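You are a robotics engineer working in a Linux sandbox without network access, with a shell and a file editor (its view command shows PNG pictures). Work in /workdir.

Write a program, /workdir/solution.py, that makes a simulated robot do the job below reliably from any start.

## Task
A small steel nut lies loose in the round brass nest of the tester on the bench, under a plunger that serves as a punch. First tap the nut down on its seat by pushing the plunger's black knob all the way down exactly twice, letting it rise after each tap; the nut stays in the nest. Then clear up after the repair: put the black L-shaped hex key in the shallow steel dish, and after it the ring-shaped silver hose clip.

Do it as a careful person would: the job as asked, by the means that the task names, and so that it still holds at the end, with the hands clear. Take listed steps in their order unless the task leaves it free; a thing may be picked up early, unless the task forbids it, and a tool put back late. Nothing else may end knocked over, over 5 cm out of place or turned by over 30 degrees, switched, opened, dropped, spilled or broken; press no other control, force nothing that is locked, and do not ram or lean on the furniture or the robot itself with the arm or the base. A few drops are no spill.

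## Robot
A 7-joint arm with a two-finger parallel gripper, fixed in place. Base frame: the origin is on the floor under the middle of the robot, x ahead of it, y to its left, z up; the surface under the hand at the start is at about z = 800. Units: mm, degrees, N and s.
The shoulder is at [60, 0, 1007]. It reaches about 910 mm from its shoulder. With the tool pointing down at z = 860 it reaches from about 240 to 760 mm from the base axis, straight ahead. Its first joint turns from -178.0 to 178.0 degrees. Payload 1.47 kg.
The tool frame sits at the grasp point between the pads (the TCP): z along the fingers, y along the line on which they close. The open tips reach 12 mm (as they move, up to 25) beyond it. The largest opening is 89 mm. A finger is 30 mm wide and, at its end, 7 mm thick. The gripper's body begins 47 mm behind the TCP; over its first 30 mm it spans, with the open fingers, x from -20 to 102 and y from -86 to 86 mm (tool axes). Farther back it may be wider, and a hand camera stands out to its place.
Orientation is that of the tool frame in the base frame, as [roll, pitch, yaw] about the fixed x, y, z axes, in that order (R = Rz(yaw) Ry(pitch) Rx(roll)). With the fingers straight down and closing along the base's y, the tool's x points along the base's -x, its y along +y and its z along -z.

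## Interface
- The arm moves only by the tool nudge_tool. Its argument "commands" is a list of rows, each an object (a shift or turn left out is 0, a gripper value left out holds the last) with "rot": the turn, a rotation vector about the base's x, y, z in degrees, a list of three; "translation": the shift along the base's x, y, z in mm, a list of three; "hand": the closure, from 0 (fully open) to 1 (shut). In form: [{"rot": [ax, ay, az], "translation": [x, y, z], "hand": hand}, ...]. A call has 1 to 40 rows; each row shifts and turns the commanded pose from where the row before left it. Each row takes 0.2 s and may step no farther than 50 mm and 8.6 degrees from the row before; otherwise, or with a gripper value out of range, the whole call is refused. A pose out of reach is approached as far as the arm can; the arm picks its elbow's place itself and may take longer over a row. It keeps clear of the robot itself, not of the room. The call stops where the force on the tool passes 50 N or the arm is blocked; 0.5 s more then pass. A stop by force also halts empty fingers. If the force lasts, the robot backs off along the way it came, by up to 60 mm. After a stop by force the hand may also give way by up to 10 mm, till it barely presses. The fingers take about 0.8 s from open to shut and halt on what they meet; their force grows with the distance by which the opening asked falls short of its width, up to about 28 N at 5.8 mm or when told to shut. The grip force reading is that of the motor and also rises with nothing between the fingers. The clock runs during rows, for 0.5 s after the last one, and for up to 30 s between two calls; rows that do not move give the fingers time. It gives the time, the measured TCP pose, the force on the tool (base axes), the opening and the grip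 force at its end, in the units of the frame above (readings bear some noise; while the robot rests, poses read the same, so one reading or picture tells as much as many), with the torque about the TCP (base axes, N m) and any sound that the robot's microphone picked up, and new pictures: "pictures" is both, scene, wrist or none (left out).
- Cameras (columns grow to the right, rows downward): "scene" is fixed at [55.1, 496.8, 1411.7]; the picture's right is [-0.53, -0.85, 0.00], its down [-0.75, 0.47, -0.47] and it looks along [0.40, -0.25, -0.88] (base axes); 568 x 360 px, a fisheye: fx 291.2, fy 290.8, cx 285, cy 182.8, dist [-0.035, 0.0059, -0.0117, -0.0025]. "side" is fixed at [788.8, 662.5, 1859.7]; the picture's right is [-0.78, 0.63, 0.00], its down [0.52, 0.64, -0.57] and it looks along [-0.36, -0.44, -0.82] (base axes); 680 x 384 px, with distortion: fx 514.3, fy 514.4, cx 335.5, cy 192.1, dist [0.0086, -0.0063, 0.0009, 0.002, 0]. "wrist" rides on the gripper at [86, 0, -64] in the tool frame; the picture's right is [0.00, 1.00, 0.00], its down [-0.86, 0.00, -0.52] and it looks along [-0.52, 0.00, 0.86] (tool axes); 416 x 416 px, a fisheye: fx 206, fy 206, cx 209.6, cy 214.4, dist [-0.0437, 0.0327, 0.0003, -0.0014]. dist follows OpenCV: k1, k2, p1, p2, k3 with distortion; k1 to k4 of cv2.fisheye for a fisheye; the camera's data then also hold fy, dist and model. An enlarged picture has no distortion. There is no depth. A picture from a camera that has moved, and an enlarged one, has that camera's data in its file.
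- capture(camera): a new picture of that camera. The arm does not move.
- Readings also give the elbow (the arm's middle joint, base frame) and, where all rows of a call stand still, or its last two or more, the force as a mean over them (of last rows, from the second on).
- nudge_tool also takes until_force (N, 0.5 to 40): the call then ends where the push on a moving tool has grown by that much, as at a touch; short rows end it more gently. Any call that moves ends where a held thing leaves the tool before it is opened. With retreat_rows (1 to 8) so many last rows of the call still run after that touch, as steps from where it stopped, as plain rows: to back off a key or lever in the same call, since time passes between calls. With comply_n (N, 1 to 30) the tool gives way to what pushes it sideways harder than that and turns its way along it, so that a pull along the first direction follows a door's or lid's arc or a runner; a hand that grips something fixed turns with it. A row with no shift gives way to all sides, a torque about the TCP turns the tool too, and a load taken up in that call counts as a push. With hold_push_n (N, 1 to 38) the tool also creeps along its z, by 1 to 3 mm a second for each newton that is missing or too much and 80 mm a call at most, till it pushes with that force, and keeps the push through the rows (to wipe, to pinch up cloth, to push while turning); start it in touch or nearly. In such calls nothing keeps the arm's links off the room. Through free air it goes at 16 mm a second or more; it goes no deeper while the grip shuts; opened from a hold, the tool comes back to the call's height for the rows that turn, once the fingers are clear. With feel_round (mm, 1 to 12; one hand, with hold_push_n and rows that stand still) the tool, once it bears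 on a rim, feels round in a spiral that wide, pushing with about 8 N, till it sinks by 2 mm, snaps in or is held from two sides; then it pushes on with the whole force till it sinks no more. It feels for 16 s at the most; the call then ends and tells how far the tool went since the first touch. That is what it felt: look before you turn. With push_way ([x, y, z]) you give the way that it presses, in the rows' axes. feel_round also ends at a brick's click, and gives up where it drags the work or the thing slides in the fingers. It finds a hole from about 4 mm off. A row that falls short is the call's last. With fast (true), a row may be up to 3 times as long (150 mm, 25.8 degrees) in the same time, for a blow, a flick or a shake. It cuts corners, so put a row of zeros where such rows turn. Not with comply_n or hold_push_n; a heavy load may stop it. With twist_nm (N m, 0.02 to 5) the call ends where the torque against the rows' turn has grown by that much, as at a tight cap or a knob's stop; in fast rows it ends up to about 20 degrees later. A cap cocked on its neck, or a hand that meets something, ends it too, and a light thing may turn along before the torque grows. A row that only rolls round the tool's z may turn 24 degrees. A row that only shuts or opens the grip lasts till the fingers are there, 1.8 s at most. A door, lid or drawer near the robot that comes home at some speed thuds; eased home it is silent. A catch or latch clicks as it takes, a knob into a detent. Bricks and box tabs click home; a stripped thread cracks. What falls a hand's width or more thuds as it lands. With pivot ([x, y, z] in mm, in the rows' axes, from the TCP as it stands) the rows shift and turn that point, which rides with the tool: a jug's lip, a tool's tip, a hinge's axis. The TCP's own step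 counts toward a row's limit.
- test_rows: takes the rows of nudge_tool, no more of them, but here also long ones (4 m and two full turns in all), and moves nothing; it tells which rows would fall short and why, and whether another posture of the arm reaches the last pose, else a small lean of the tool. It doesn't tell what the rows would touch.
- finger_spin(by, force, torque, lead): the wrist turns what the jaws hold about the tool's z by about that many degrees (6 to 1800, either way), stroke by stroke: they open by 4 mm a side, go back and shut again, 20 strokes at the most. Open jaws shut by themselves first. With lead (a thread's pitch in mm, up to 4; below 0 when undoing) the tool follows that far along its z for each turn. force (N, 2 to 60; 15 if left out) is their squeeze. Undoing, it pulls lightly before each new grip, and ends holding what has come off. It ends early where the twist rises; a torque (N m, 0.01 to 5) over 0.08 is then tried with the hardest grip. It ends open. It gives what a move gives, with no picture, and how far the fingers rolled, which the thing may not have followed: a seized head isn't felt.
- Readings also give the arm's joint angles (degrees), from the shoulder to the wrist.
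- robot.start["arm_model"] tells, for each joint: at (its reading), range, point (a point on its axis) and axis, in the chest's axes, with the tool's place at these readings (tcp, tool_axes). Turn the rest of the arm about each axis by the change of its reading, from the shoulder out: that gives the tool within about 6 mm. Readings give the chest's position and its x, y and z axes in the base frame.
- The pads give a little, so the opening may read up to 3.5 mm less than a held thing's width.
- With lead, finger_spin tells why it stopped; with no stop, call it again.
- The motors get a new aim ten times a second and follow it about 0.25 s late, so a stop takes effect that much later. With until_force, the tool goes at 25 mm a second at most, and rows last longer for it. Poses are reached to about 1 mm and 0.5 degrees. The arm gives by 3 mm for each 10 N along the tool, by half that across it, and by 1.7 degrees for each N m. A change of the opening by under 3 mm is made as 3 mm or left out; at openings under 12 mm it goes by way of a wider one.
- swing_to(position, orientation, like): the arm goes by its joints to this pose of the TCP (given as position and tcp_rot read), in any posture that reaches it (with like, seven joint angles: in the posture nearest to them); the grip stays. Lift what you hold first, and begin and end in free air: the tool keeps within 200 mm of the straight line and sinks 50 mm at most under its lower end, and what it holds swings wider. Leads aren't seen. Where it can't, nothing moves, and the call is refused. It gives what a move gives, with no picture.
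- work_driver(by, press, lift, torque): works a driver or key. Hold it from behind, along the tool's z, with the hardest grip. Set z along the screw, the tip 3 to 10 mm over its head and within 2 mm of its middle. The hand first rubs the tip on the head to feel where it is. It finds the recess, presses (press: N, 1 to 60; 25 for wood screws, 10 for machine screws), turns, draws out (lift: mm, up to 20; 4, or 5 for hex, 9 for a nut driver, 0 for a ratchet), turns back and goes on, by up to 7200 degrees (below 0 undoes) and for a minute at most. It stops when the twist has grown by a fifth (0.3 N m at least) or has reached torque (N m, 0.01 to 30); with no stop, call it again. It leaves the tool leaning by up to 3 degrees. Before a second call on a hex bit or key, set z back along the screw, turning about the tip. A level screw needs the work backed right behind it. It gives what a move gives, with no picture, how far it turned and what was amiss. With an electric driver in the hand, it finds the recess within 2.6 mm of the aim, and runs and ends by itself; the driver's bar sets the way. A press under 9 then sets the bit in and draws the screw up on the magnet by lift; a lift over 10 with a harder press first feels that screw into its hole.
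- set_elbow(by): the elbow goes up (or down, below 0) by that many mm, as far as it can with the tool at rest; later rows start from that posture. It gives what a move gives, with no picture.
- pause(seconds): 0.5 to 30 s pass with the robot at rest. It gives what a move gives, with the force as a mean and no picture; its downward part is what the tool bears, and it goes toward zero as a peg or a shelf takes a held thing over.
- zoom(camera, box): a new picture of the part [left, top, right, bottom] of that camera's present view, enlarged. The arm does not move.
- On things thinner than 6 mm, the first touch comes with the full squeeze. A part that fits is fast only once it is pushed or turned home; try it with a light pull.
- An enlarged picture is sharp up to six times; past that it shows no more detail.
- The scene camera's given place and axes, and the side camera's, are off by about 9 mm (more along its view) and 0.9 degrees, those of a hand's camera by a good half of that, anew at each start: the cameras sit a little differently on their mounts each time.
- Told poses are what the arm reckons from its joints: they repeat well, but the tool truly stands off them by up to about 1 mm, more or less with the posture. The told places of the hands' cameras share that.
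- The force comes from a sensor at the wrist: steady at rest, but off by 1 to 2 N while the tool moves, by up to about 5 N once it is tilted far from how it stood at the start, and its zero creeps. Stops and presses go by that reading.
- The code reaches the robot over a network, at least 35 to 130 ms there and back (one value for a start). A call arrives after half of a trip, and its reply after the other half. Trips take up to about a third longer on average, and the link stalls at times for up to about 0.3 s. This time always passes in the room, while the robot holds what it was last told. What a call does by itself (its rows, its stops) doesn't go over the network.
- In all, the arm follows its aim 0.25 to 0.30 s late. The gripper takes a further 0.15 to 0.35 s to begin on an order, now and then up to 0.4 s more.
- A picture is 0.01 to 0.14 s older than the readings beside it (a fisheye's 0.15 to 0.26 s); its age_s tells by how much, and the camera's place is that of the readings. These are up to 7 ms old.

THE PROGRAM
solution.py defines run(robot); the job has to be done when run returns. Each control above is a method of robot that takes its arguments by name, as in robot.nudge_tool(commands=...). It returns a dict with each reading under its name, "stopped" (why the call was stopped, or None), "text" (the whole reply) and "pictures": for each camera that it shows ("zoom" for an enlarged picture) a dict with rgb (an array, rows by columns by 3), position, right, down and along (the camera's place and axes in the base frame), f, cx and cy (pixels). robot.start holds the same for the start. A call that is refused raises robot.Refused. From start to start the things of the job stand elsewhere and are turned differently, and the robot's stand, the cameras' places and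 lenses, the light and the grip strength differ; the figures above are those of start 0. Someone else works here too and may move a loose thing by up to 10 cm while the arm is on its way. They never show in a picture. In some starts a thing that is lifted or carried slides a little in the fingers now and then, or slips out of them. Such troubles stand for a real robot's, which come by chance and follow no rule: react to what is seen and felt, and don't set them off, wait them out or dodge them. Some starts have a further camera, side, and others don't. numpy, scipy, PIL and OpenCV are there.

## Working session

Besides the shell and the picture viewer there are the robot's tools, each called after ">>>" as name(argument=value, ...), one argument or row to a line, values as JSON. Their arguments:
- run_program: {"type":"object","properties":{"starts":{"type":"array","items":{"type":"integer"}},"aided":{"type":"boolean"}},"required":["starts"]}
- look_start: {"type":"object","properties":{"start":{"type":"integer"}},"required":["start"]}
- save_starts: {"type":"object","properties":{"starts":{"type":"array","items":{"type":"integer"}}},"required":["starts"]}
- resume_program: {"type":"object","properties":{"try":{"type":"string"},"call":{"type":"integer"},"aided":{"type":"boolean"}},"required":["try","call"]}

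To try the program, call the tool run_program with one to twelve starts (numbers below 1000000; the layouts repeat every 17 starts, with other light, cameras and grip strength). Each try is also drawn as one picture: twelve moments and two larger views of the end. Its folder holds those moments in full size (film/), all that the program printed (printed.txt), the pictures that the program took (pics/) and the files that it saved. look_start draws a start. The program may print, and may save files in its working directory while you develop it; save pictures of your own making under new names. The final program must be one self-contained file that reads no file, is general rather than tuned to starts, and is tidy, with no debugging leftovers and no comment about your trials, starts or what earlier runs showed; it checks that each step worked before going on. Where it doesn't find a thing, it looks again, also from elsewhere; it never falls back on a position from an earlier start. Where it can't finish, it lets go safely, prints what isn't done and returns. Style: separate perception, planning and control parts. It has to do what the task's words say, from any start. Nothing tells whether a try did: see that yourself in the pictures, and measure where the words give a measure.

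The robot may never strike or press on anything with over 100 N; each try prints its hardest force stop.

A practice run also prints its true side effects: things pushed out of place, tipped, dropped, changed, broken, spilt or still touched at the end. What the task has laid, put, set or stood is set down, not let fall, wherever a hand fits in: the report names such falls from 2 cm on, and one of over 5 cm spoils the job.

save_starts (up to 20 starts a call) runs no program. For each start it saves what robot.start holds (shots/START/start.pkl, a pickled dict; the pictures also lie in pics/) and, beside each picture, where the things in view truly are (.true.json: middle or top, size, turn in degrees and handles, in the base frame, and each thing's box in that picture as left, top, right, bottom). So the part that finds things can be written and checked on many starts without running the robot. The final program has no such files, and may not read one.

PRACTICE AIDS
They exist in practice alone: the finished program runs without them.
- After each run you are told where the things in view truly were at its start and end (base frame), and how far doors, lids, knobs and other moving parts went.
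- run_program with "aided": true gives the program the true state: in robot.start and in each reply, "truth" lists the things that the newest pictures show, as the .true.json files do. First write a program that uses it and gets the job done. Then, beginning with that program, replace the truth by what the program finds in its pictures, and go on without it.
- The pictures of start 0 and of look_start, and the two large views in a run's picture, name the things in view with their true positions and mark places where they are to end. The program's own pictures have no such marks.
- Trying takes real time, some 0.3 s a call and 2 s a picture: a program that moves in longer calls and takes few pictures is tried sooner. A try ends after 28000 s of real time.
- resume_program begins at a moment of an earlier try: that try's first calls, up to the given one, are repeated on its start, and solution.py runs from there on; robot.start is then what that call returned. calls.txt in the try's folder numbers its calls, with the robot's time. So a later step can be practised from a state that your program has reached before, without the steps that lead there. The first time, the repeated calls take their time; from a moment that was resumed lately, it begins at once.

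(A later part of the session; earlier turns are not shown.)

View /workdir/v/m.jpg

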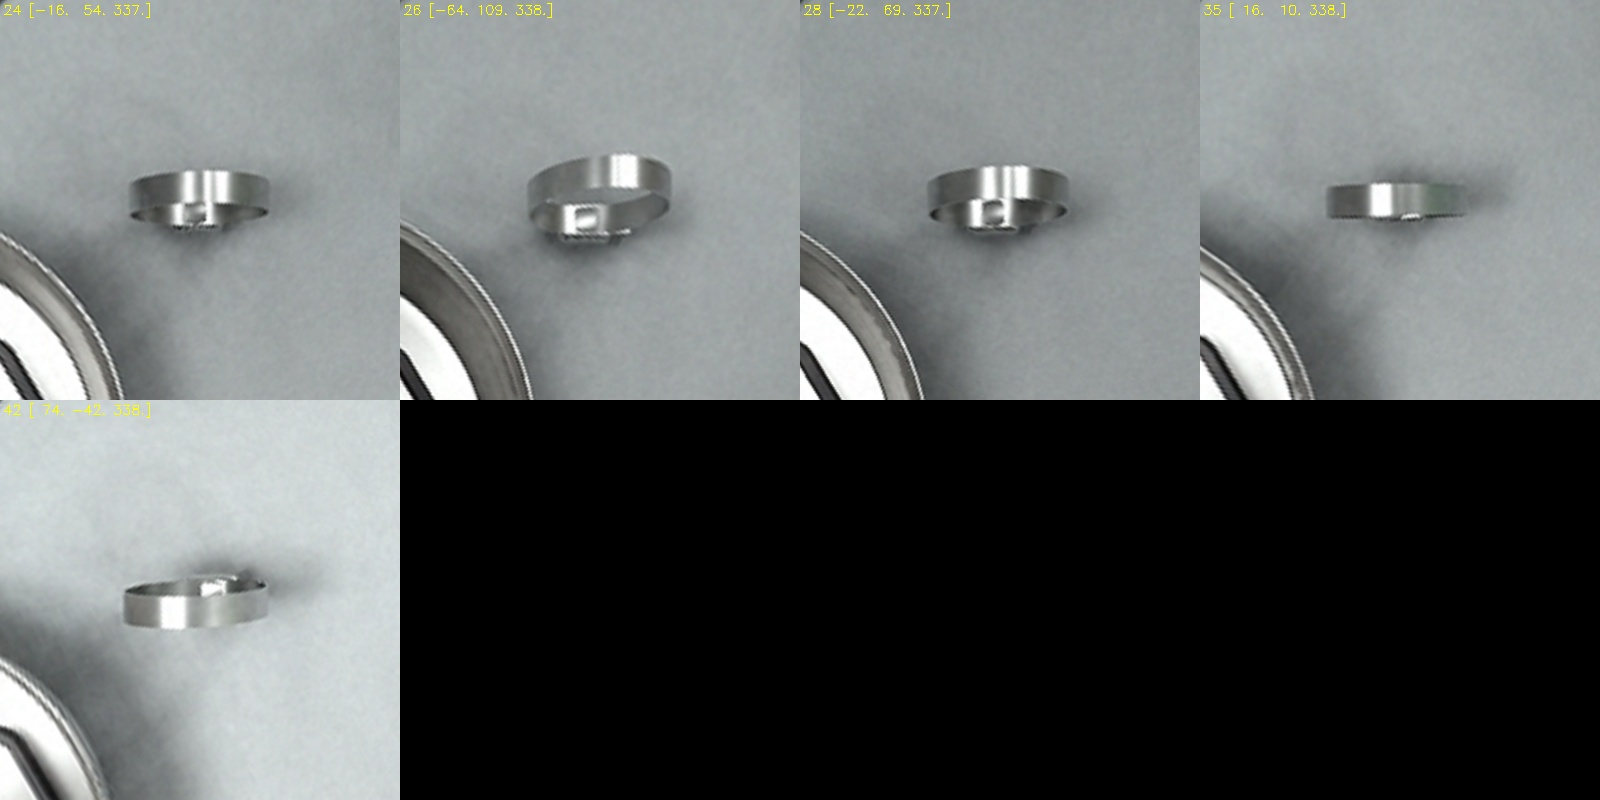

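```bash
cd /workdir && cat src/a_base.py src/b_perc.py
```

```text
"""Tap the nut twice with the tester's plunger, then put the hex key and the hose clip in the dish.

The file has four parts: perception (pictures to places), planning (places to hand poses),
control (hand poses to robot calls) and the job, which joins them and checks every step.
Lengths are in mm, angles in degrees and forces in N, in the base frame unless noted.
"""
from contextlib import suppress
from dataclasses import dataclass, replace

import cv2
import numpy as np
from scipy import ndimage, optimize
from scipy.spatial import ConvexHull
from scipy.spatial.transform import Rotation

# The room and the things; heights are above the bench.
BENCH_Z = 800.0
KNOB_RADIUS, KNOB_TOP, KNOB_THICK = 23.8, 286.0, 10.0
NEST_RADIUS, NEST_TOP = 29.0, 52.0
PLUNGER_TRAVEL = 62.0
KEY_LONG, KEY_SHORT, KEY_THICK = 92.0, 33.0, 5.5
CLIP_RADIUS, CLIP_HEIGHT, CLIP_SCREW_REACH = 20.5, 12.0, 29.0
DISH_RADIUS, DISH_HEIGHT = 73.0, 42.0
DISH_FLOOR_RADIUS, DISH_FLOOR = 62.0, 14.0

# The robot.
SHOULDER = np.array([60.0, 0.0])
FOOT_RADIUS = 75.0
FULL_OPENING = 89.0
TIP_REACH = 25.0
FINGER_HALF_WIDTH, FINGER_THICK = 15.0, 10.0
CAMERA_PLACE = np.array([86.0, 0.0, -64.0])


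def heading(angle):
    """Level unit vectors for the given angles."""
    angle = np.radians(angle)
    return np.stack([np.cos(angle), np.sin(angle)], axis=-1)


def angle_of(vector):
    return float(np.degrees(np.arctan2(vector[1], vector[0])))


def wrap(angle):
    return (angle + 180.0) % 360.0 - 180.0


def turned(points, angle):
    """Level points turned about the origin."""
    return np.asarray(points, float) @ np.array([heading(angle), heading(angle + 90.0)])


def above(xy, height):
    """Points in space at a height above the bench."""
    xy = np.asarray(xy, float)
    return np.concatenate([xy, np.full(xy.shape[:-1] + (1,), BENCH_Z + height)], axis=-1)


def bearing(xy):
    """The direction in which the arm reaches out to a place."""
    return angle_of(np.asarray(xy)[:2] - SHOULDER)


def distance(a, b):
    return float(np.linalg.norm(np.asarray(a) - np.asarray(b)))


def tool_axes(yaw, lean=0.0):
    """The tool's axes with the camera's side toward yaw and the fingers leaning that way."""
    return Rotation.from_euler("xyz", [180.0, -lean, yaw], degrees=True).as_matrix()


# ------------------------------------------------------------------------------------------------
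# Perception
# ------------------------------------------------------------------------------------------------

class Grid:
    """A square of cells on a level plane; columns run along x and rows along y."""

    def __init__(self, centre, reach, cell):
        half = int(round(reach / cell))
        self.cell = cell
        self.origin = np.asarray(centre, float) - half * cell
        steps = np.arange(2 * half + 1) * cell
        self.xy = self.origin + np.stack(np.meshgrid(steps, steps), axis=-1)

    def read(self, image, xy):
        """The image's values at the given places."""
        at = (np.asarray(xy, float) - self.origin) / self.cell
        return ndimage.map_coordinates(image, [at[..., 1], at[..., 0]], order=1, mode="nearest")


class View:
    """A picture of the hand camera with the tool's pose at which it was taken."""

    def __init__(self, picture, tcp, axes):
        self.picture = picture
        self.tcp, self.tool = np.asarray(tcp, float), axes
        self.eye = np.asarray(picture["position"], float)
        self.axes = np.array([picture["right"], picture["down"], picture["along"]], float).T
        self.rgb = picture["rgb"].astype(np.float32)

    def carried_to(self, tcp, axes):
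        """The same camera as it stands with the tool at another pose."""
        turn = axes @ self.tool.T
        picture = dict(self.picture, position=tcp + turn @ (self.eye - self.tcp))
        picture["right"], picture["down"], picture["along"] = (turn @ self.axes).T
        return View(picture, tcp, axes)

    def project(self, points):
        """The columns and rows at which points show."""
        lens = self.picture
        x, y, z = np.moveaxis((points - self.eye) @ self.axes, -1, 0)
        if lens.get("model") == "fisheye":
            radius = np.hypot(x, y) + 1e-9
            angle = np.arctan2(radius, z)
            scale = angle * np.polyval([*lens["dist"][::-1], 1.0], angle ** 2) / radius
        else:
            scale = 1.0 / np.maximum(z, 1e-3)
        return lens["cx"] + lens["f"] * x * scale, lens["cy"] + lens.get("fy", lens["f"]) * y * scale

    def shows(self, points):
        """Which points are in the picture and on the near side of the fingers."""
        column, row = self.project(points)
        rows, columns = self.rgb.shape[:2]
        rays = points - self.eye
        in_lens = rays @ self.axes[:, 2] > np.cos(np.radians(57.0)) * np.linalg.norm(rays, axis=-1)
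        finger_edge = self.tcp + self.tool @ [FINGER_HALF_WIDTH + 6.0, 0.0, TIP_REACH + 4.0]
        past_fingers = rays @ np.cross(self.tool[:, 1], finger_edge - self.eye) > 0
        framed = (column > 1) & (column < columns - 2) & (row > 1) & (row < rows - 2)
        return framed & in_lens & past_fingers

    def colours(self, points):
        """The colours seen toward a two-dimensional array of points."""
        column, row = self.project(points)
        return cv2.remap(self.rgb, column.astype(np.float32), row.astype(np.float32),
                         cv2.INTER_LINEAR, borderMode=cv2.BORDER_REPLICATE)

    def plan(self, grid, height):
        """The picture laid on a level plane, and the cells that it covers."""
        points = above(grid.xy, height)
        return self.colours(points), self.shows(points)


@dataclass(frozen=True)
class Dish:
    NAME, SURE = "steel dish", 0.55
    centre: np.ndarray
    score: float

    def wall_gap(self, xy):
        """The distance from places to the dish's sloping wall."""
        radius = np.linalg.norm(xy - self.centre, axis=-1)
        return np.maximum(radius - DISH_RADIUS, DISH_FLOOR_RADIUS - radius)

    def level_at(self, xy):
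        """The height of the ground at a place."""
        return DISH_FLOOR if distance(xy, self.centre) < DISH_RADIUS else 0.0

    def props_up(self, thing):
        """Whether a thing lies across the dish's wall."""
        gaps = self.wall_gap(thing.outline())
        return gaps.min() < 0.0 and gaps.max() > 15.0

    def holds(self, thing):
        return np.linalg.norm(thing.outline() - self.centre, axis=1).max() < DISH_RADIUS - 2.0


@dataclass(frozen=True)
class Key:
    """The long arm runs from the corner toward yaw, the short one to its left (1) or right (-1)."""
    NAME, SURE = "hex key", 0.6
    corner: np.ndarray
    yaw: float
    side: int
    score: float = 0.0

    @property
    def centre(self):
        """The middle of the smallest circle round the key."""
        return self.at([KEY_LONG / 2, KEY_SHORT / 2])

    def at(self, points):
        return self.corner + turned(np.multiply(points, [1.0, self.side]), self.yaw)

    def outline(self):
        return self.at([[x, 0.0] for x in np.linspace(0.0, KEY_LONG, 20)]
                       + [[0.0, y] for y in np.linspace(5.0, KEY_SHORT, 7)])


@dataclass(frozen=True)
class Clip:
    """A ring with its screw housing toward yaw."""
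    NAME, SURE = "hose clip", 0.58
    centre: np.ndarray
    yaw: float
    score: float = 0.0

    def outline(self):
        screw = [[CLIP_SCREW_REACH - 1.0, y] for y in (-13.0, -6.0, 0.0, 6.0, 13.0)]
        ring = CLIP_RADIUS * heading(np.arange(0.0, 360.0, 20.0))
        return self.centre + turned(np.vstack([ring, screw]), self.yaw)


def smooth(image, sigma):
    return cv2.GaussianBlur(image, (0, 0), sigma)


def disc(cells):
    return cv2.getStructuringElement(cv2.MORPH_ELLIPSE, (cells, cells))


def lightness(colours):
    """Logarithmic brightness, whose differences do not depend on the exposure."""
    return np.log(colours.mean(axis=-1) + 20.0)


def blackness(shades):
    """1 for black and 0 for light colours, which are given as shares of white."""
    return np.clip((0.7 - shades.max(axis=-1)) / 0.3, 0.0, 1.0)


def slopes(image):
    return cv2.Sobel(image, cv2.CV_32F, 1, 0) / 8.0, cv2.Sobel(image, cv2.CV_32F, 0, 1) / 8.0


def band_mean(image, grid, inner, outer, weight=None):
    """For each cell, the image's mean over the ring between two radii round it."""
    x, y = np.moveaxis(Grid((0.0, 0.0), outer + grid.cell, grid.cell).xy, -1, 0)
    radius = np.hypot(x, y)
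    kernel = np.clip(np.minimum(radius - inner, outer - radius) / grid.cell + 0.5, 0.0, 1.0)
    kernel /= kernel.sum()
    if weight is not None:
        kernel *= weight(2.0 * np.arctan2(y, x))
    return cv2.filter2D(image.astype(np.float32), -1, kernel, borderType=cv2.BORDER_CONSTANT)


def peaks(score, grid, spacing, least, count):
    """The places and values of the highest separate peaks."""
    size = 2 * int(spacing / grid.cell) + 1
    tops = (score >= ndimage.maximum_filter(score, size)) & (score > least)
    order = np.argsort(-score[tops])[:count]
    return [(xy, float(value)) for xy, value in zip(grid.xy[tops][order], score[tops][order])]


class Edges:
    """Lightness, edge strength (0 to 1) and edge direction of a view laid on a level plane."""

    def __init__(self, view, grid, height, faint):
        colours, self.seen = view.plan(grid, height)
        self.light = smooth(lightness(colours), 0.8)
        dx, dy = slopes(self.light)
        scale = self.seen / (dx * dx + dy * dy + faint * faint)
        self.grid = grid
        self.strength = (dx * dx + dy * dy) * scale
        self.cos2, self.sin2 = (dx * dx - dy * dy) * scale, 2.0 * dx * dy * scale

    def circle(self, radius, slack, least_seen):
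        """For each cell, how well (up to 1) the edges follow a circle round it."""
        band = (self.grid, radius - slack, radius + slack)
        along = band_mean(self.cos2, *band, np.cos) + band_mean(self.sin2, *band, np.sin)
        return along / np.maximum(band_mean(self.seen, *band), least_seen)


def knob_candidates(views):
    """Places where a dark disc stands straight over a brass ring, the likeliest first."""
    grid = Grid(SHOULDER, 900.0, 3.0)
    total, votes = np.zeros(grid.xy.shape[:2]), np.zeros(grid.xy.shape[:2])
    for view in views:
        colours, seen = view.plan(grid, KNOB_TOP - KNOB_THICK / 2)
        white = np.percentile(colours[seen], 75, axis=0)
        knob = band_mean(blackness(colours / white), grid, -grid.cell, KNOB_RADIUS - 5.0)
        colours, nest_seen = view.plan(grid, NEST_TOP)
        red, green, blue = np.moveaxis(colours / white, -1, 0)
        brass = (red > 1.3 * blue + 0.03) & (green > 1.12 * blue) & (red > green) & (green > 0.6 * red)
        ring = (band_mean(brass, grid, 0.7 * NEST_RADIUS, NEST_RADIUS)
                - band_mean(brass, grid, 1.3 * NEST_RADIUS, 1.7 * NEST_RADIUS))
        seat = band_mean(blackness(colours / white), grid, 0.3 * NEST_RADIUS, 0.6 * NEST_RADIUS)
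        usable = ndimage.minimum_filter(seen & nest_seen, 9)
        total += usable * np.clip(ring, 0.0, 1.0) * seat * ndimage.maximum_filter(knob, 7)
        votes += usable
    return [above(xy, KNOB_TOP) for xy, _ in peaks(total / (votes + 0.3), grid, 40.0, 0.12, 3)]


def knob_in(view, guess):
    """The middle of the knob's top from a view straight above it, or None.

    The rim's middle gives the direction and its apparent size the range.
    """
    height = guess[2] - BENCH_Z
    grid = Grid(guess[:2], 70.0, 1.0)
    light = lightness(view.colours(above(grid.xy, height)))
    contrast = (band_mean(light, grid, KNOB_RADIUS + 2.0, KNOB_RADIUS + 7.0)
                - band_mean(light, grid, -1.0, KNOB_RADIUS - 2.0))
    found = peaks(contrast, grid, 20.0, 0.5, 1)
    if not found:
        return None
    circle = np.append(found[0][0], KNOB_RADIUS)
    spokes, radii = heading(np.arange(0.0, 360.0, 3.0)), np.arange(0.0, 36.0, 0.1)
    for _ in range(2):
        rays = above(circle[:2] + spokes[:, None] * radii[:, None], height)
        grey = ndimage.gaussian_filter1d(view.colours(rays).mean(axis=-1), 3.0, axis=1)
        leaves_black = np.argmax(grey > 1.5 * np.median(grey[:, radii < 10.0]) + 12.0, axis=1)
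        near = np.abs(np.arange(len(radii)) - leaves_black[:, None]) < 10
        rim = circle[:2] + spokes * radii[np.argmax(np.gradient(grey, axis=1) * near, axis=1), None]
        fit = optimize.least_squares(lambda c: np.linalg.norm(rim - c[:2], axis=1) - c[2], circle,
                                     loss="cauchy", f_scale=0.3)
        circle = fit.x
    if np.mean(np.abs(fit.fun) < 0.7) < 0.6 or abs(circle[2] / KNOB_RADIUS - 1.0) > 0.25:
        return None
    return view.eye + (above(circle[:2], height) - view.eye) * KNOB_RADIUS / circle[2]


@dataclass(frozen=True)
class Mount:
    """How the hand camera truly sits, as a shift and a turn from its given pose, in tool axes."""
    shift: tuple = (0.0, 0.0, 0.0)
    turn: tuple = (0.0, 0.0, 0.0)

    def pose(self, view):
        turn = Rotation.from_rotvec(view.tool @ self.turn, degrees=True).as_matrix()
        return view.eye + view.tool @ self.shift, turn @ view.axes

    def corrected(self, view):
        eye, axes = self.pose(view)
        picture = dict(view.picture, position=eye, right=axes[:, 0], down=axes[:, 1], along=axes[:, 2])
        return View(picture, view.tcp, view.tool)


def fit_mount(sightings):
    """The mount and the knob's place that make (view, knob) sightings agree, and the worst misfit."""
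    def misfits(values):
        mount, errors = Mount(values[:3], values[3:6]), []
        for view, knob in sightings:
            eye, axes = mount.pose(view)
            errors.append(eye + axes @ view.axes.T @ (knob - view.eye) - values[6:])
        return np.array(errors)

    def cost(values):
        expected = [*values[:3] / 5.0, *values[3:6] / 0.5, (values[8] - BENCH_Z - KNOB_TOP) / 1.0]
        return np.append(misfits(values) / [0.3, 0.3, 0.6], expected)

    start = np.concatenate([np.zeros(6), np.mean([knob for _, knob in sightings], axis=0)])
    values = optimize.least_squares(cost, start, loss="soft_l1", f_scale=2.0).x
    return Mount(values[:3], values[3:6]), values[6:], np.linalg.norm(misfits(values), axis=1).max()


def dishes_in(view, grid):
    """Places where both the dish's rim and the edge of its floor show."""
    slack = 1.5 * grid.cell
    rim = Edges(view, grid, DISH_HEIGHT, 0.02).circle(DISH_RADIUS, slack, 0.4)
    floor = Edges(view, grid, DISH_FLOOR, 0.03).circle(DISH_FLOOR_RADIUS, slack, 0.4)
    return [Dish(xy, score) for xy, score in peaks((rim + floor) / 2, grid, 40.0, 0.2, 3)]


class KeyMatcher:
    """Rates how well a key's pose fits a dark, thin L on a light ground.

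    Of a key that stands on edge only the long arm shows from above.
    """
    LONG = np.array([[x, 0.0] for x in np.linspace(8.0, KEY_LONG - 2.0, 24)])
    SHORT = np.array([[0.0, y] for y in np.linspace(9.0, KEY_SHORT - 2.0, 8)])
    BEYOND = np.array([[x, 0.0] for x in (-12.0, -8.0, KEY_LONG + 3.0, KEY_LONG + 6.0, KEY_LONG + 10.0)])
    FLANK = 6.0

    def __init__(self, view, grid, height, on_edge):
        colours, seen = view.plan(grid, height)
        self.grid, self.on_edge = grid, on_edge
        self.light = smooth(lightness(colours), max(0.5, 1.0 / grid.cell))
        self.seen = seen.astype(np.float32)
        self.white = np.percentile(lightness(view.rgb), 75)

    def darkness(self, key, points, across):
        """How much darker (up to 1) the points are than their flanks."""
        places = key.at(points + self.FLANK * np.multiply.outer([0.0, -1.0, 1.0], across)[:, None])
        middle, left, right = self.grid.read(self.light, places)
        depth = 0.75 * np.minimum(left, right) + 0.25 * np.maximum(left, right) - middle
        lit = np.clip(1.7 + np.median(np.minimum(left, right)) - self.white, 0.0, 1.0)
        return lit * np.tanh(depth / 0.5) * self.grid.read(self.seen, places[0])

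    def rated(self, key):
        long_arm = self.darkness(key, self.LONG, [0.0, 1.0]).mean()
        short_arm = 0.7 * long_arm if self.on_edge else self.darkness(key, self.SHORT, [1.0, 0.0]).mean()
        beyond = np.maximum(self.darkness(key, self.BEYOND, [0.0, 1.0]), 0.0).mean()
        score = 0.45 * long_arm + 0.2 * short_arm + 0.35 * min(long_arm, short_arm) - 0.5 * beyond
        return replace(key, score=float(score))

    def bars(self, count):
        """The middles and directions of the plainest dark bars as long as the long arm."""
        thin = cv2.morphologyEx(self.light, cv2.MORPH_BLACKHAT, disc(2 * round(self.FLANK / self.grid.cell) + 1))
        thin = np.tanh(thin / 0.5) * self.seen
        offsets, yaws, fits = Grid((0.0, 0.0), KEY_LONG / 2 + 5.0, self.grid.cell).xy, np.arange(0, 180, 4), []
        for yaw in yaws:
            along, across = np.moveaxis(np.abs(turned(offsets, -yaw)), -1, 0)
            core = (along < KEY_LONG / 2) * np.exp(-(across / 2.5) ** 2)
            flanks = (along < KEY_LONG / 2) * np.exp(-((across - 10.0) / 4.0) ** 2)
            fits.append(cv2.filter2D(thin, -1, core / core.sum() - flanks / flanks.sum()))
        return [(xy, yaws[np.argmax([self.grid.read(fit, xy[None]) for fit in fits])])
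                for xy, _ in peaks(np.max(fits, axis=0), self.grid, 10.0, 0.1, count)]

    def refined(self, key):
        def moved(step):
            return self.rated(replace(key, corner=key.at(step[:2]), yaw=key.yaw + step[2]))

        simplex = np.vstack([np.zeros(3), np.diag([3.0, 1.5, 2.0])])
        options = {"initial_simplex": simplex, "xatol": 0.1, "fatol": 1e-3}
        return moved(optimize.minimize(lambda step: -moved(step).score, simplex[0],
                                       method="Nelder-Mead", options=options).x)


def keys_in(view, grid, level=0.0, on_edge=False):
    """Poses of an L-shaped key lying on a level, either face up, the likeliest first."""
    matcher, keys = KeyMatcher(view, grid, level + KEY_THICK / 2, on_edge), []
    for middle, direction in matcher.bars(8):
        guesses = [matcher.rated(Key(middle - (KEY_LONG / 2 + slide) * heading(yaw), yaw, side))
                   for yaw in (direction, direction + 180.0) for side in (1, -1) for slide in range(-15, 16, 3)]
        keys.append(matcher.refined(max(guesses, key=lambda key: key.score)))
    return sorted(keys, key=lambda key: -key.score)


def clips_in(view, grid, level=0.0):
    """Poses of a thin, closed ring lying on a level, the likeliest first.

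    On the bench it also needs room round it, and a middle no lighter than the bench, unlike a cap.
    """
    top, foot = Edges(view, grid, level + CLIP_HEIGHT, 0.012), Edges(view, grid, level, 0.012)
    bold = Edges(view, grid, level + CLIP_HEIGHT / 2, 0.04)
    slack = max(1.5, 1.5 * grid.cell)
    ring = 0.6 * top.circle(CLIP_RADIUS, slack, 0.9) + 0.4 * foot.circle(CLIP_RADIUS, slack, 0.9)
    ridges = np.tanh((top.light - smooth(top.light, slack / grid.cell)) / 0.03)
    bright_rim = np.maximum(band_mean(ridges, grid, CLIP_RADIUS - 0.9, CLIP_RADIUS + 0.4), 0.0)
    glints = np.minimum(cv2.morphologyEx(top.light, cv2.MORPH_TOPHAT, disc(15)), 0.2)
    yaws = np.arange(0.0, 360.0, 5.0)

    def rated(centre, score):
        def spokes(image, inner, outer):
            return grid.read(image, centre + heading(yaws)[:, None] * np.linspace(inner, outer, 7)[:, None])

        band, twice = (CLIP_RADIUS - slack, CLIP_RADIUS + slack), heading(2.0 * yaws)
        follows = (spokes(top.cos2, *band) * twice[:, :1] + spokes(top.sin2, *band) * twice[:, 1:]).max(axis=1)
        score = (score + np.percentile(ndimage.uniform_filter1d(follows, 5, mode="wrap"), 20)) / 2
        if not level:
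            outside = (CLIP_SCREW_REACH + 4.0, CLIP_SCREW_REACH + 14.0)
            lighter = np.percentile(spokes(top.light, 1.0, 10.0), 75) - np.percentile(spokes(top.light, *outside), 60)
            score -= 3.0 * max(lighter, 0.0) + np.percentile(spokes(bold.strength, *outside).max(axis=1), 35)
        screw = spokes(glints, CLIP_RADIUS + 2.0, CLIP_SCREW_REACH - 2.0).mean(axis=1)
        return Clip(centre, yaws[np.argmax(ndimage.gaussian_filter1d(screw, 2.5, mode="wrap"))], float(score))

    found = peaks(ring + 0.3 * bright_rim, grid, 15.0, 0.15, 30)
    return sorted((rated(*peak) for peak in found), key=lambda clip: -clip.score)


def key_lies_at(view, key):
    """Whether the key's long arm shows from end to end where it is expected."""
    along, across = np.meshgrid(np.linspace(10.0, KEY_LONG - 10.0, 19), np.arange(-10.0, 10.5), indexing="ij")
    light = lightness(view.colours(above(key.at(np.stack([along, across], axis=-1)), KEY_THICK / 2)))
    return np.sum(light.max(axis=1) - light[:, 5:-5].min(axis=1) < 0.25) <= 2


FINDERS = {Dish: dishes_in, Key: keys_in, Clip: clips_in}


def surest(things):
    return max((thing for thing in things if thing.score > thing.SURE), key=lambda thing: thing.score, default=None)


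def dish_sighted(view, place):
    """The dish, if a close view of a place shows it beyond doubt."""
    return surest(dishes_in(view, Grid(place, 190.0, 1.5)))


def thing_sighted(kind, view, place, dish):
    """The key or the clip, if a close view of a place shows it beyond doubt, on the bench or in the dish."""
    found = [thing for thing in FINDERS[kind](view, Grid(place, 140.0, 0.7))
             if distance(thing.centre, dish.centre) > DISH_FLOOR_RADIUS - 10.0]
    if distance(place, dish.centre) < 170.0:
        found += [thing for thing in FINDERS[kind](view, Grid(dish.centre, 120.0, 0.7), DISH_FLOOR)
                  if distance(thing.centre, dish.centre) < DISH_FLOOR_RADIUS]
        if kind is Key and not surest(found):
            found = filter(dish.props_up, keys_in(view, Grid(place, 140.0, 0.7), 2 * DISH_FLOOR, on_edge=True))
    return surest(found)


def likely_places(kind, views, bench=None):
    """Where overview pictures suggest a thing of a kind, the likeliest place first."""
    found = [thing for view in views for thing in FINDERS[kind](view, Grid(view.eye[:2], 380.0, 2.0))
             if thing.score > 0.5 * kind.SURE and (bench is None or bench.surrounds(thing.centre))]

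    def support(thing):
        return sum(other.score ** 4 for other in found if distance(other.centre, thing.centre) < 20.0)

    places = []
    for thing in sorted(found, key=lambda thing: (support(thing), thing.score), reverse=True):
        if all(distance(thing.centre, place) > 50.0 for place in places):
            places.append(thing.centre)
    return places[:3]


def bare_bench(views, grid, dish):
    """The cells that show bare bench: the plain patch round the dish, followed from view to view."""
    gap = np.linalg.norm(grid.xy - dish.centre, axis=-1) - DISH_RADIUS
    votes, looks = np.zeros(gap.shape), np.zeros(gap.shape)
    for view in sorted(views, key=lambda view: distance(view.eye[:2], dish.centre)):
        colours, seen = view.plan(grid, 0.0)
        steep = np.hypot(*slopes(smooth(np.log(colours + 20.0), 1.0))).max(axis=-1) / grid.cell
        plain = cv2.medianBlur(((steep < 0.009) & seen).astype(np.uint8), 3)
        patches, count = ndimage.label(cv2.erode(plain, disc(13)))
        if votes.any():
            chosen = np.bincount(patches[votes > 0], minlength=count + 1) > 300
        else:
            beside = (gap > 20.0) & (gap < 60.0) & (patches > 0)
            weight = np.bincount(patches[beside], colours[beside].mean(axis=-1) ** 3, count + 1)
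            chosen = weight > 0.5 * weight.max()
        votes += cv2.dilate((chosen[patches] & (patches > 0)).astype(np.uint8), disc(13))
        looks += seen
    return votes >= np.clip(looks - 1, 1, 2)


class Bench:
    """A map of the bench: its front edge, the clutter on it, and the broad things, which count as tall."""

    def __init__(self, views, dish):
        self.grid = Grid(SHOULDER, 800.0, 2.0)
        self.bare = bare_bench(views, self.grid, dish)
        rim = dish.centre + DISH_RADIUS * heading(np.arange(0.0, 360.0, 30.0))
        sides = ConvexHull(np.vstack([self.grid.xy[self.bare], rim])).equations
        self.front = sides[np.argmax(sides[:, :2] @ SHOULDER + sides[:, 2])]
        self.vacate([dish.centre], DISH_RADIUS + 20.0)

    def inset(self, xy):
        """How far places lie behind the front edge."""
        return -(xy @ self.front[:2] + self.front[2])

    def surrounds(self, xy):
        """Whether there is bare bench round a place."""
        return self.bare[np.linalg.norm(self.grid.xy - xy, axis=-1) < 90.0].sum() * self.grid.cell ** 2 > 50.0 ** 2

    def vacate(self, points, margin):
        """Takes the footprint of a known thing off the map."""
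        for point in points:
            self.bare |= np.linalg.norm(self.grid.xy - point, axis=-1) < margin
        taken = ~self.bare & (self.inset(self.grid.xy) > 6.0)
        clutter = cv2.morphologyEx(taken.astype(np.uint8), cv2.MORPH_OPEN, disc(11))
        tall = clutter & cv2.dilate(cv2.erode(clutter, disc(41)), disc(65))
        tall |= np.linalg.norm(self.grid.xy - SHOULDER, axis=-1) < FOOT_RADIUS
        self.gaps = [self.grid.cell * (ndimage.distance_transform_edt(1 - mask) - ndimage.distance_transform_edt(mask))
                     for mask in (clutter, tall)]

    def clutter_gap(self, xy):
        """The distance from places to anything that stands on the bench, below zero inside it."""
        return self.grid.read(self.gaps[0], xy)

    def tall_gap(self, xy):
        """The distance from places to the tall things, below zero inside them."""
        return self.grid.read(self.gaps[1], xy)
```

```bash
cd /workdir && cat src/c_plan.py src/d_control.py
```

```text
# ------------------------------------------------------------------------------------------------
# Planning
# ------------------------------------------------------------------------------------------------

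TRAVEL_HEIGHT = 275.0
NEAREST_REACH = 200.0
MOST_TWIST = 150.0
KNOB_LEAN = 45.0
RELEASE_GAP = 12.0


@dataclass(frozen=True)
class Pose:
    """A pose of the hand. With no twist and no lean it points down, its camera away from the shoulder."""
    xy: np.ndarray
    height: float
    twist: float = 0.0
    lean: float = 0.0

    @classmethod
    def of(cls, position, axes):
        outward = bearing(position)
        lean = angle_of([-axes[2, 2], axes[:2, 2] @ heading(outward)])
        return cls(position[:2], position[2] - BENCH_Z, -angle_of(axes[:, 0] @ tool_axes(outward, lean)), lean)

    @property
    def position(self):
        return above(self.xy, self.height)

    @property
    def yaw(self):
        return bearing(self.xy) + self.twist

    @property
    def axes(self):
        return tool_axes(bearing(self.xy), self.lean) @ Rotation.from_euler("z", -self.twist, degrees=True).as_matrix()

    def at_height(self, height):
        return replace(self, height=height)

    def on_bench(self, points):
        """Where level points that ride with the upright hand are."""
        return self.xy + turned(points, self.yaw)

    def in_hand(self, points):
        return turned(points - self.xy, -self.yaw)


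@dataclass(frozen=True)
class Hold:
    """How a thing is gripped: the opening, the rise after the tips touch down, and its width once held."""
    opening: float
    rise: float
    narrowest: float
    widest: float

    def fits(self, width):
        return self.narrowest < width < self.widest


HOLDS = {Key: Hold(28.0, -2.5, 4.5, 9.0), Clip: Hold(64.0, 4.0, 36.0, 55.0)}


def arc(start, goal):
    """Poses from one to another on a sweep round the shoulder."""
    ends = np.array([[bearing(p.xy), distance(p.xy, SHOULDER), p.height, p.twist, p.lean] for p in (start, goal)])
    sweep, out, up, twist, lean = np.abs(ends[1] - ends[0])
    length = np.linalg.norm([np.radians(sweep) * ends[:, 1].max(), out, up])
    steps = np.linspace(*ends, int(max(length / 40.0, (sweep + twist + lean) / 8.0)) + 2)[1:]
    return [Pose(SHOULDER + radius * heading(angle), *rest) for angle, radius, *rest in steps]


def eased_rise(start, height):
    """Poses straight up to a height, with a gentle beginning."""
    steps = [start.height + rise for rise in (4.0, 12.0, 30.0) if start.height + rise < height]
    return [start.at_height(step) for step in [*steps, height]]


def knob_search_pose(direction):
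    return Pose(SHOULDER + 430.0 * heading(direction), 470.0, lean=KNOB_LEAN)


def knob_view_pose(knob, rise, twist):
    """A pose that puts the camera straight above the knob."""
    pose = Pose(knob[:2], 0.0, twist, KNOB_LEAN)
    for _ in range(3):
        position = knob + [0.0, 0.0, rise] - pose.axes @ CAMERA_PLACE
        pose = replace(pose, xy=position[:2], height=position[2] - BENCH_Z)
    return pose


def knob_pose(knob, short, rise):
    """The leaning hand, short of the knob's middle and above its top."""
    return Pose(knob[:2] - short * heading(bearing(knob)), knob[2] - BENCH_Z + rise, lean=KNOB_LEAN)


def survey_poses(middle, radius, spread):
    return [Pose(SHOULDER + radius * heading(middle + turn), 410.0) for turn in range(-spread, spread + 1, 28)]


def close_view_pose(place, twist):
    """A pose from which the camera looks down on a place: steeply with no twist, else more aslant."""
    xy = place - (10.0 if twist else 65.0) * heading(bearing(place) + twist)
    return Pose(SHOULDER + max(distance(xy, SHOULDER), NEAREST_REACH) * heading(bearing(xy)), TRAVEL_HEIGHT, twist)


def finger_points(opening):
    """The fingertips' footprint, in the hand's level frame."""
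    return np.array([[x, side * (opening / 2 + y)] for x in np.linspace(-FINGER_HALF_WIDTH, FINGER_HALF_WIDTH, 5)
                     for y in (0.0, FINGER_THICK) for side in (1, -1)])


def body_points(opening):
    """The outline of the gripper's body and its camera, in the hand's level frame."""
    wide = opening / 2 + 45.0
    half = [[-38.0, 0.0], [-35.0, 35.0], [-20.0, wide], [20.0, wide], [38.0, 35.0], [70.0, 25.0], [104.0, 25.0]]
    return np.vstack([half, np.multiply(half, [1.0, -1.0])])


def shortfall(gaps, wanted):
    """By how much the smallest gap is narrower than wanted."""
    return max(wanted - float(np.min(gaps)), 0.0)


def awkwardness(poses, opening, bench):
    """The cost of the hand coming near tall things or near the shoulder."""
    body = body_points(opening)
    return (shortfall(bench.tall_gap(np.array([pose.on_bench(body) for pose in poses])), 30.0)
            + 2.0 * shortfall([distance(pose.xy, SHOULDER) for pose in poses], NEAREST_REACH))


def grip_sites(thing):
    """(place, yaw, cost) of the ways to take a thing between the fingers."""
    if isinstance(thing, Key):
        return [(thing.at([along, 0.0]), thing.yaw, 0.4 * abs(along - 41.0)) for along in range(23, 72, 6)]
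    across_screw = (thing.centre + (CLIP_SCREW_REACH - CLIP_RADIUS) / 2 * heading(thing.yaw), thing.yaw + 90.0, 30.0)
    return [(thing.centre, thing.yaw + turn, (turn / 8.0) ** 2) for turn in range(-40, 41, 10)] + [across_screw]


def grips_for(thing, bench, dish, failed):
    """Poses above a thing from which to grip it, the roomiest first and those that have failed last."""
    opening, options = HOLDS[type(thing)].opening, []
    for xy, yaw, cost in grip_sites(thing):
        for twist in wrap(yaw - bearing(xy) + np.array([0.0, 180.0])):
            pose = Pose(xy, TRAVEL_HEIGHT, twist)
            fingers = pose.on_bench(finger_points(opening))
            cramped = shortfall(bench.clutter_gap(fingers), 5.0) + 3.0 * shortfall(dish.wall_gap(fingers), 8.0)
            repeats = sum(distance(xy, old.xy) < 10.0 and abs(twist - old.twist) < 20.0 for old in failed)
            total = cost + cramped + awkwardness([pose], opening, bench) + abs(twist) / 40.0 + 15.0 * repeats
            options.append((total, pose))
    return [pose for _, pose in sorted(options, key=lambda option: option[0]) if abs(pose.twist) < MOST_TWIST]


def spot_in_dish(load, width, twist, dish, contents):
    """The cost and the pose that keep a held outline and the opened fingers clearest of wall and contents."""
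    points, options = np.vstack([load, finger_points(width + RELEASE_GAP)]), []
    for xy in Grid(dish.centre, 36.0, 4.0).xy.reshape(-1, 2):
        pose = Pose(xy, 0.0, twist)
        places = pose.on_bench(points)
        wall = DISH_FLOOR_RADIUS - np.linalg.norm(places - dish.centre, axis=1)
        cost = 3.0 * shortfall(wall, 4.0) + 0.2 * shortfall(wall, 15.0)
        for outline in contents:
            gaps = np.linalg.norm(places[:, None] - outline, axis=-1)
            cost += 2.0 * shortfall(gaps, 6.0) + 0.2 * shortfall(gaps, 15.0)
            cost += 4.0 * shortfall(np.linalg.norm(xy - outline, axis=1), width / 2 + 3.0)
        options.append((cost, pose))
    return min(options, key=lambda option: option[0])


def bowed_path(start, goal, bow):
    """Level poses from one to another on a curve that bulges sideways by the bow."""
    count = int(max((distance(start.xy, goal.xy) + 2 * abs(bow)) / 18.0, abs(goal.twist - start.twist) / 5.0)) + 2
    aside = 4.0 * bow * heading(angle_of(goal.xy - start.xy) + 90.0)
    return [Pose(start.xy + share * (goal.xy - start.xy) + share * (1.0 - share) * aside, 0.0,
                 start.twist + share * (goal.twist - start.twist)) for share in np.linspace(0.0, 1.0, count)]


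def raised_over_things(path, load, bench, dish, least):
    """The path at the lowest heights at which the load passes over whatever is beneath it."""
    places = np.array([pose.on_bench(load) for pose in path])
    over_dish = np.linalg.norm(places - dish.centre, axis=-1).min(axis=1) < DISH_RADIUS + 15.0
    over_clutter = bench.clutter_gap(places).min(axis=1) < 15.0
    needed = np.maximum(np.select([over_dish, over_clutter], [DISH_HEIGHT + 16.0, 48.0], 0.0), least)
    gone = np.cumsum([0.0, *np.linalg.norm(np.diff(places, axis=0), axis=-1).max(axis=1)])
    heights = (needed - np.abs(gone[:, None] - gone)).max(axis=1)
    return [pose.at_height(TIP_REACH + height) for pose, height in zip(path, heights)]


def carry_path(start, load, width, bench, dish, contents, least):
    """Poses that bring a held outline over a spot in the dish, low and clear of tall things and the edge."""
    low_parts, options = np.vstack([load, finger_points(width)]), []
    for twist in np.arange(-135.0, 136.0, 15.0):
        cost, goal = spot_in_dish(load, width, twist, dish, contents)
        for bow in (0.0, -35.0, 35.0, -70.0, 70.0, -110.0, 110.0):
            path = bowed_path(start, goal, bow)
            places = np.array([pose.on_bench(low_parts) for pose in path])
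            exposure = np.maximum(110.0 - bench.inset(places).min(axis=1), 0.0).sum() / 60.0
            squeeze = awkwardness(path, width, bench) + shortfall(bench.tall_gap(places), 15.0)
            lasting = np.mean([awkwardness([pose], width, bench) for pose in path[::-3]])
            options.append((cost + exposure + squeeze + 2.0 * lasting + 0.3 * len(path), path))
    return raised_over_things(min(options, key=lambda option: option[0])[1], low_parts, bench, dish, least)

# ------------------------------------------------------------------------------------------------
# Control
# ------------------------------------------------------------------------------------------------

class Unfinished(Exception):
    """The job cannot go on."""


class Arm:
    """Moves the hand through poses and takes its pictures.

    The robot takes steps from the pose last commanded, so that pose is tracked here as the aim.
    """

    def __init__(self, robot):
        self.robot = robot
        self.reading = robot.start
        self.aim = (self.position, self.axes)
        self.camera = View(robot.start["pictures"]["wrist"], *self.aim)
        self.mount = Mount()
        self.gripping = False

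    @property
    def position(self):
        return np.array(self.reading["position"], float)

    @property
    def axes(self):
        return Rotation.from_euler("xyz", self.reading["tcp_rot"], degrees=True).as_matrix()

    @property
    def pose(self):
        return Pose.of(*self.aim)

    @property
    def height(self):
        return self.position[2] - BENCH_Z

    @property
    def width(self):
        return self.reading["grip_width"]

    @property
    def upward_force(self):
        return self.reading["wrist_force"][2]

    def rows_through(self, poses, step):
        rows, (position, axes) = [], self.aim
        for pose in poses:
            shift, turn = pose.position - position, Rotation.from_matrix(pose.axes @ axes.T).as_rotvec(degrees=True)
            count = int(max(np.linalg.norm(shift) / step, np.linalg.norm(turn) / 8.3)) + 1
            rows += [{"translation": (shift / count).tolist(), "rot": (turn / count).tolist()}] * count
            position, axes = pose.position, pose.axes
        return rows

    def follow(self, poses, step=42.0, **guard):
        """Moves through poses; false if a touch, a blockage or a lost load stopped the hand."""
        rows = self.rows_through(poses, step) + [{}, {}]
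        for first in range(0, len(rows), 40):
            self.reading = self.robot.nudge_tool(commands=rows[first:first + 40], **guard)
            if self.reading["stopped"]:
                turning = any(np.linalg.norm(row["rot"]) > 0.5 for row in rows if row)
                reset = turning or "measured" in self.reading["stopped"]
                self.aim = (self.position, self.axes if reset else poses[-1].axes)
                return False
        self.aim = (poses[-1].position, poses[-1].axes)
        return True

    def arrived(self):
        """Whether the unloaded hand is at its aim; if not, the aim becomes its true pose."""
        turn = Rotation.from_matrix(self.axes @ self.aim[1].T).magnitude()
        if distance(self.position, self.aim[0]) < 2.5 and np.degrees(turn) < 1.5:
            return True
        self.aim = (self.position, self.axes)
        return False

    def reaches(self, poses):
        return not self.robot.test_rows(commands=self.rows_through(poses, 200.0)[:40]).get("would fall short")

    def unfold(self, pose):
        """Swings from any posture to a pose with the elbow up and the wrist unwound; false if it can't."""
        orientation = Rotation.from_matrix(pose.axes).as_euler("xyz", degrees=True)
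        try:
            self.reading = self.robot.swing_to(position=pose.position.tolist(), orientation=orientation.tolist(),
                                               like=[bearing(pose.xy), -20, 0, 100, 0, 50, 0])
        except self.robot.Refused:
            return False
        self.aim = (self.position, self.axes)
        return not self.reading["stopped"]

    def raise_elbow(self):
        with suppress(self.robot.Refused):
            self.reading = self.robot.set_elbow(by=150)

    def to_height(self, height, step=42.0, **guard):
        return self.follow([self.pose.at_height(height)], step, **guard)

    def rise(self):
        """Goes straight up to where the hand is clear of everything on the bench."""
        for _ in range(2):
            if self.pose.height < TRAVEL_HEIGHT - 5.0:
                self.follow(eased_rise(self.pose, TRAVEL_HEIGHT))

    def travel(self, goal):
        """Goes to a pose high above the bench; false if it doesn't get there."""
        self.rise()
        return any(self.follow(arc(self.pose, goal)) and self.arrived() for _ in range(2))

    def touch_down(self, level, force):
        """Lowers the hand till it meets something, and tells how far above the level the tips then are."""
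        start, ground = self.pose, level + TIP_REACH
        heights = np.arange(min(ground + 12.0, start.height - 3.0), ground - 18.0, -3.0)
        self.follow([start.at_height(height) for height in heights], 10.0, until_force=force)
        return self.height - ground

    def open_to(self, width):
        self.reading = self.robot.nudge_tool(commands=[{"hand": float(np.clip(1.0 - width / FULL_OPENING, 0, 1))}])
        self.gripping = width == 0.0

    def holds_something(self):
        """Whether something keeps the fingers apart after they have had the time to shut."""
        self.reading = self.robot.pause(seconds=1.0)
        return self.gripping and self.width > 3.0

    def let_go(self):
        self.open_to(self.width + RELEASE_GAP)

    def set_down(self):
        """Lowers whatever is held on to what is beneath it and lets go."""
        if self.holds_something():
            self.touch_down(0.0, 4.0)
            self.let_go()

    def view_of(self, picture):
        return self.mount.corrected(View(picture, self.position, self.axes))

    def look(self):
        return self.view_of(self.robot.capture(camera="wrist")["pictures"]["wrist"])

    def look_at(self, point, reach):
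        """An enlarged picture of what lies within a reach of a point."""
        ring = above(point[:2] + reach * heading(np.arange(0.0, 360.0, 30.0)), point[2] - BENCH_Z)
        pixels = np.array(self.camera.carried_to(self.position, self.axes).project(ring))
        size = np.array(self.camera.rgb.shape[1::-1]) - 1
        half = min(np.ptp(pixels, axis=1).max(), size.min() * 0.7) / 2
        middle = np.clip((pixels.min(axis=1) + pixels.max(axis=1)) / 2, half, size - half)
        box = [int(edge) for edge in (*(middle - half), *(middle + half))]
        return self.view_of(self.robot.zoom(camera="wrist", box=box)["pictures"]["zoom"])
```

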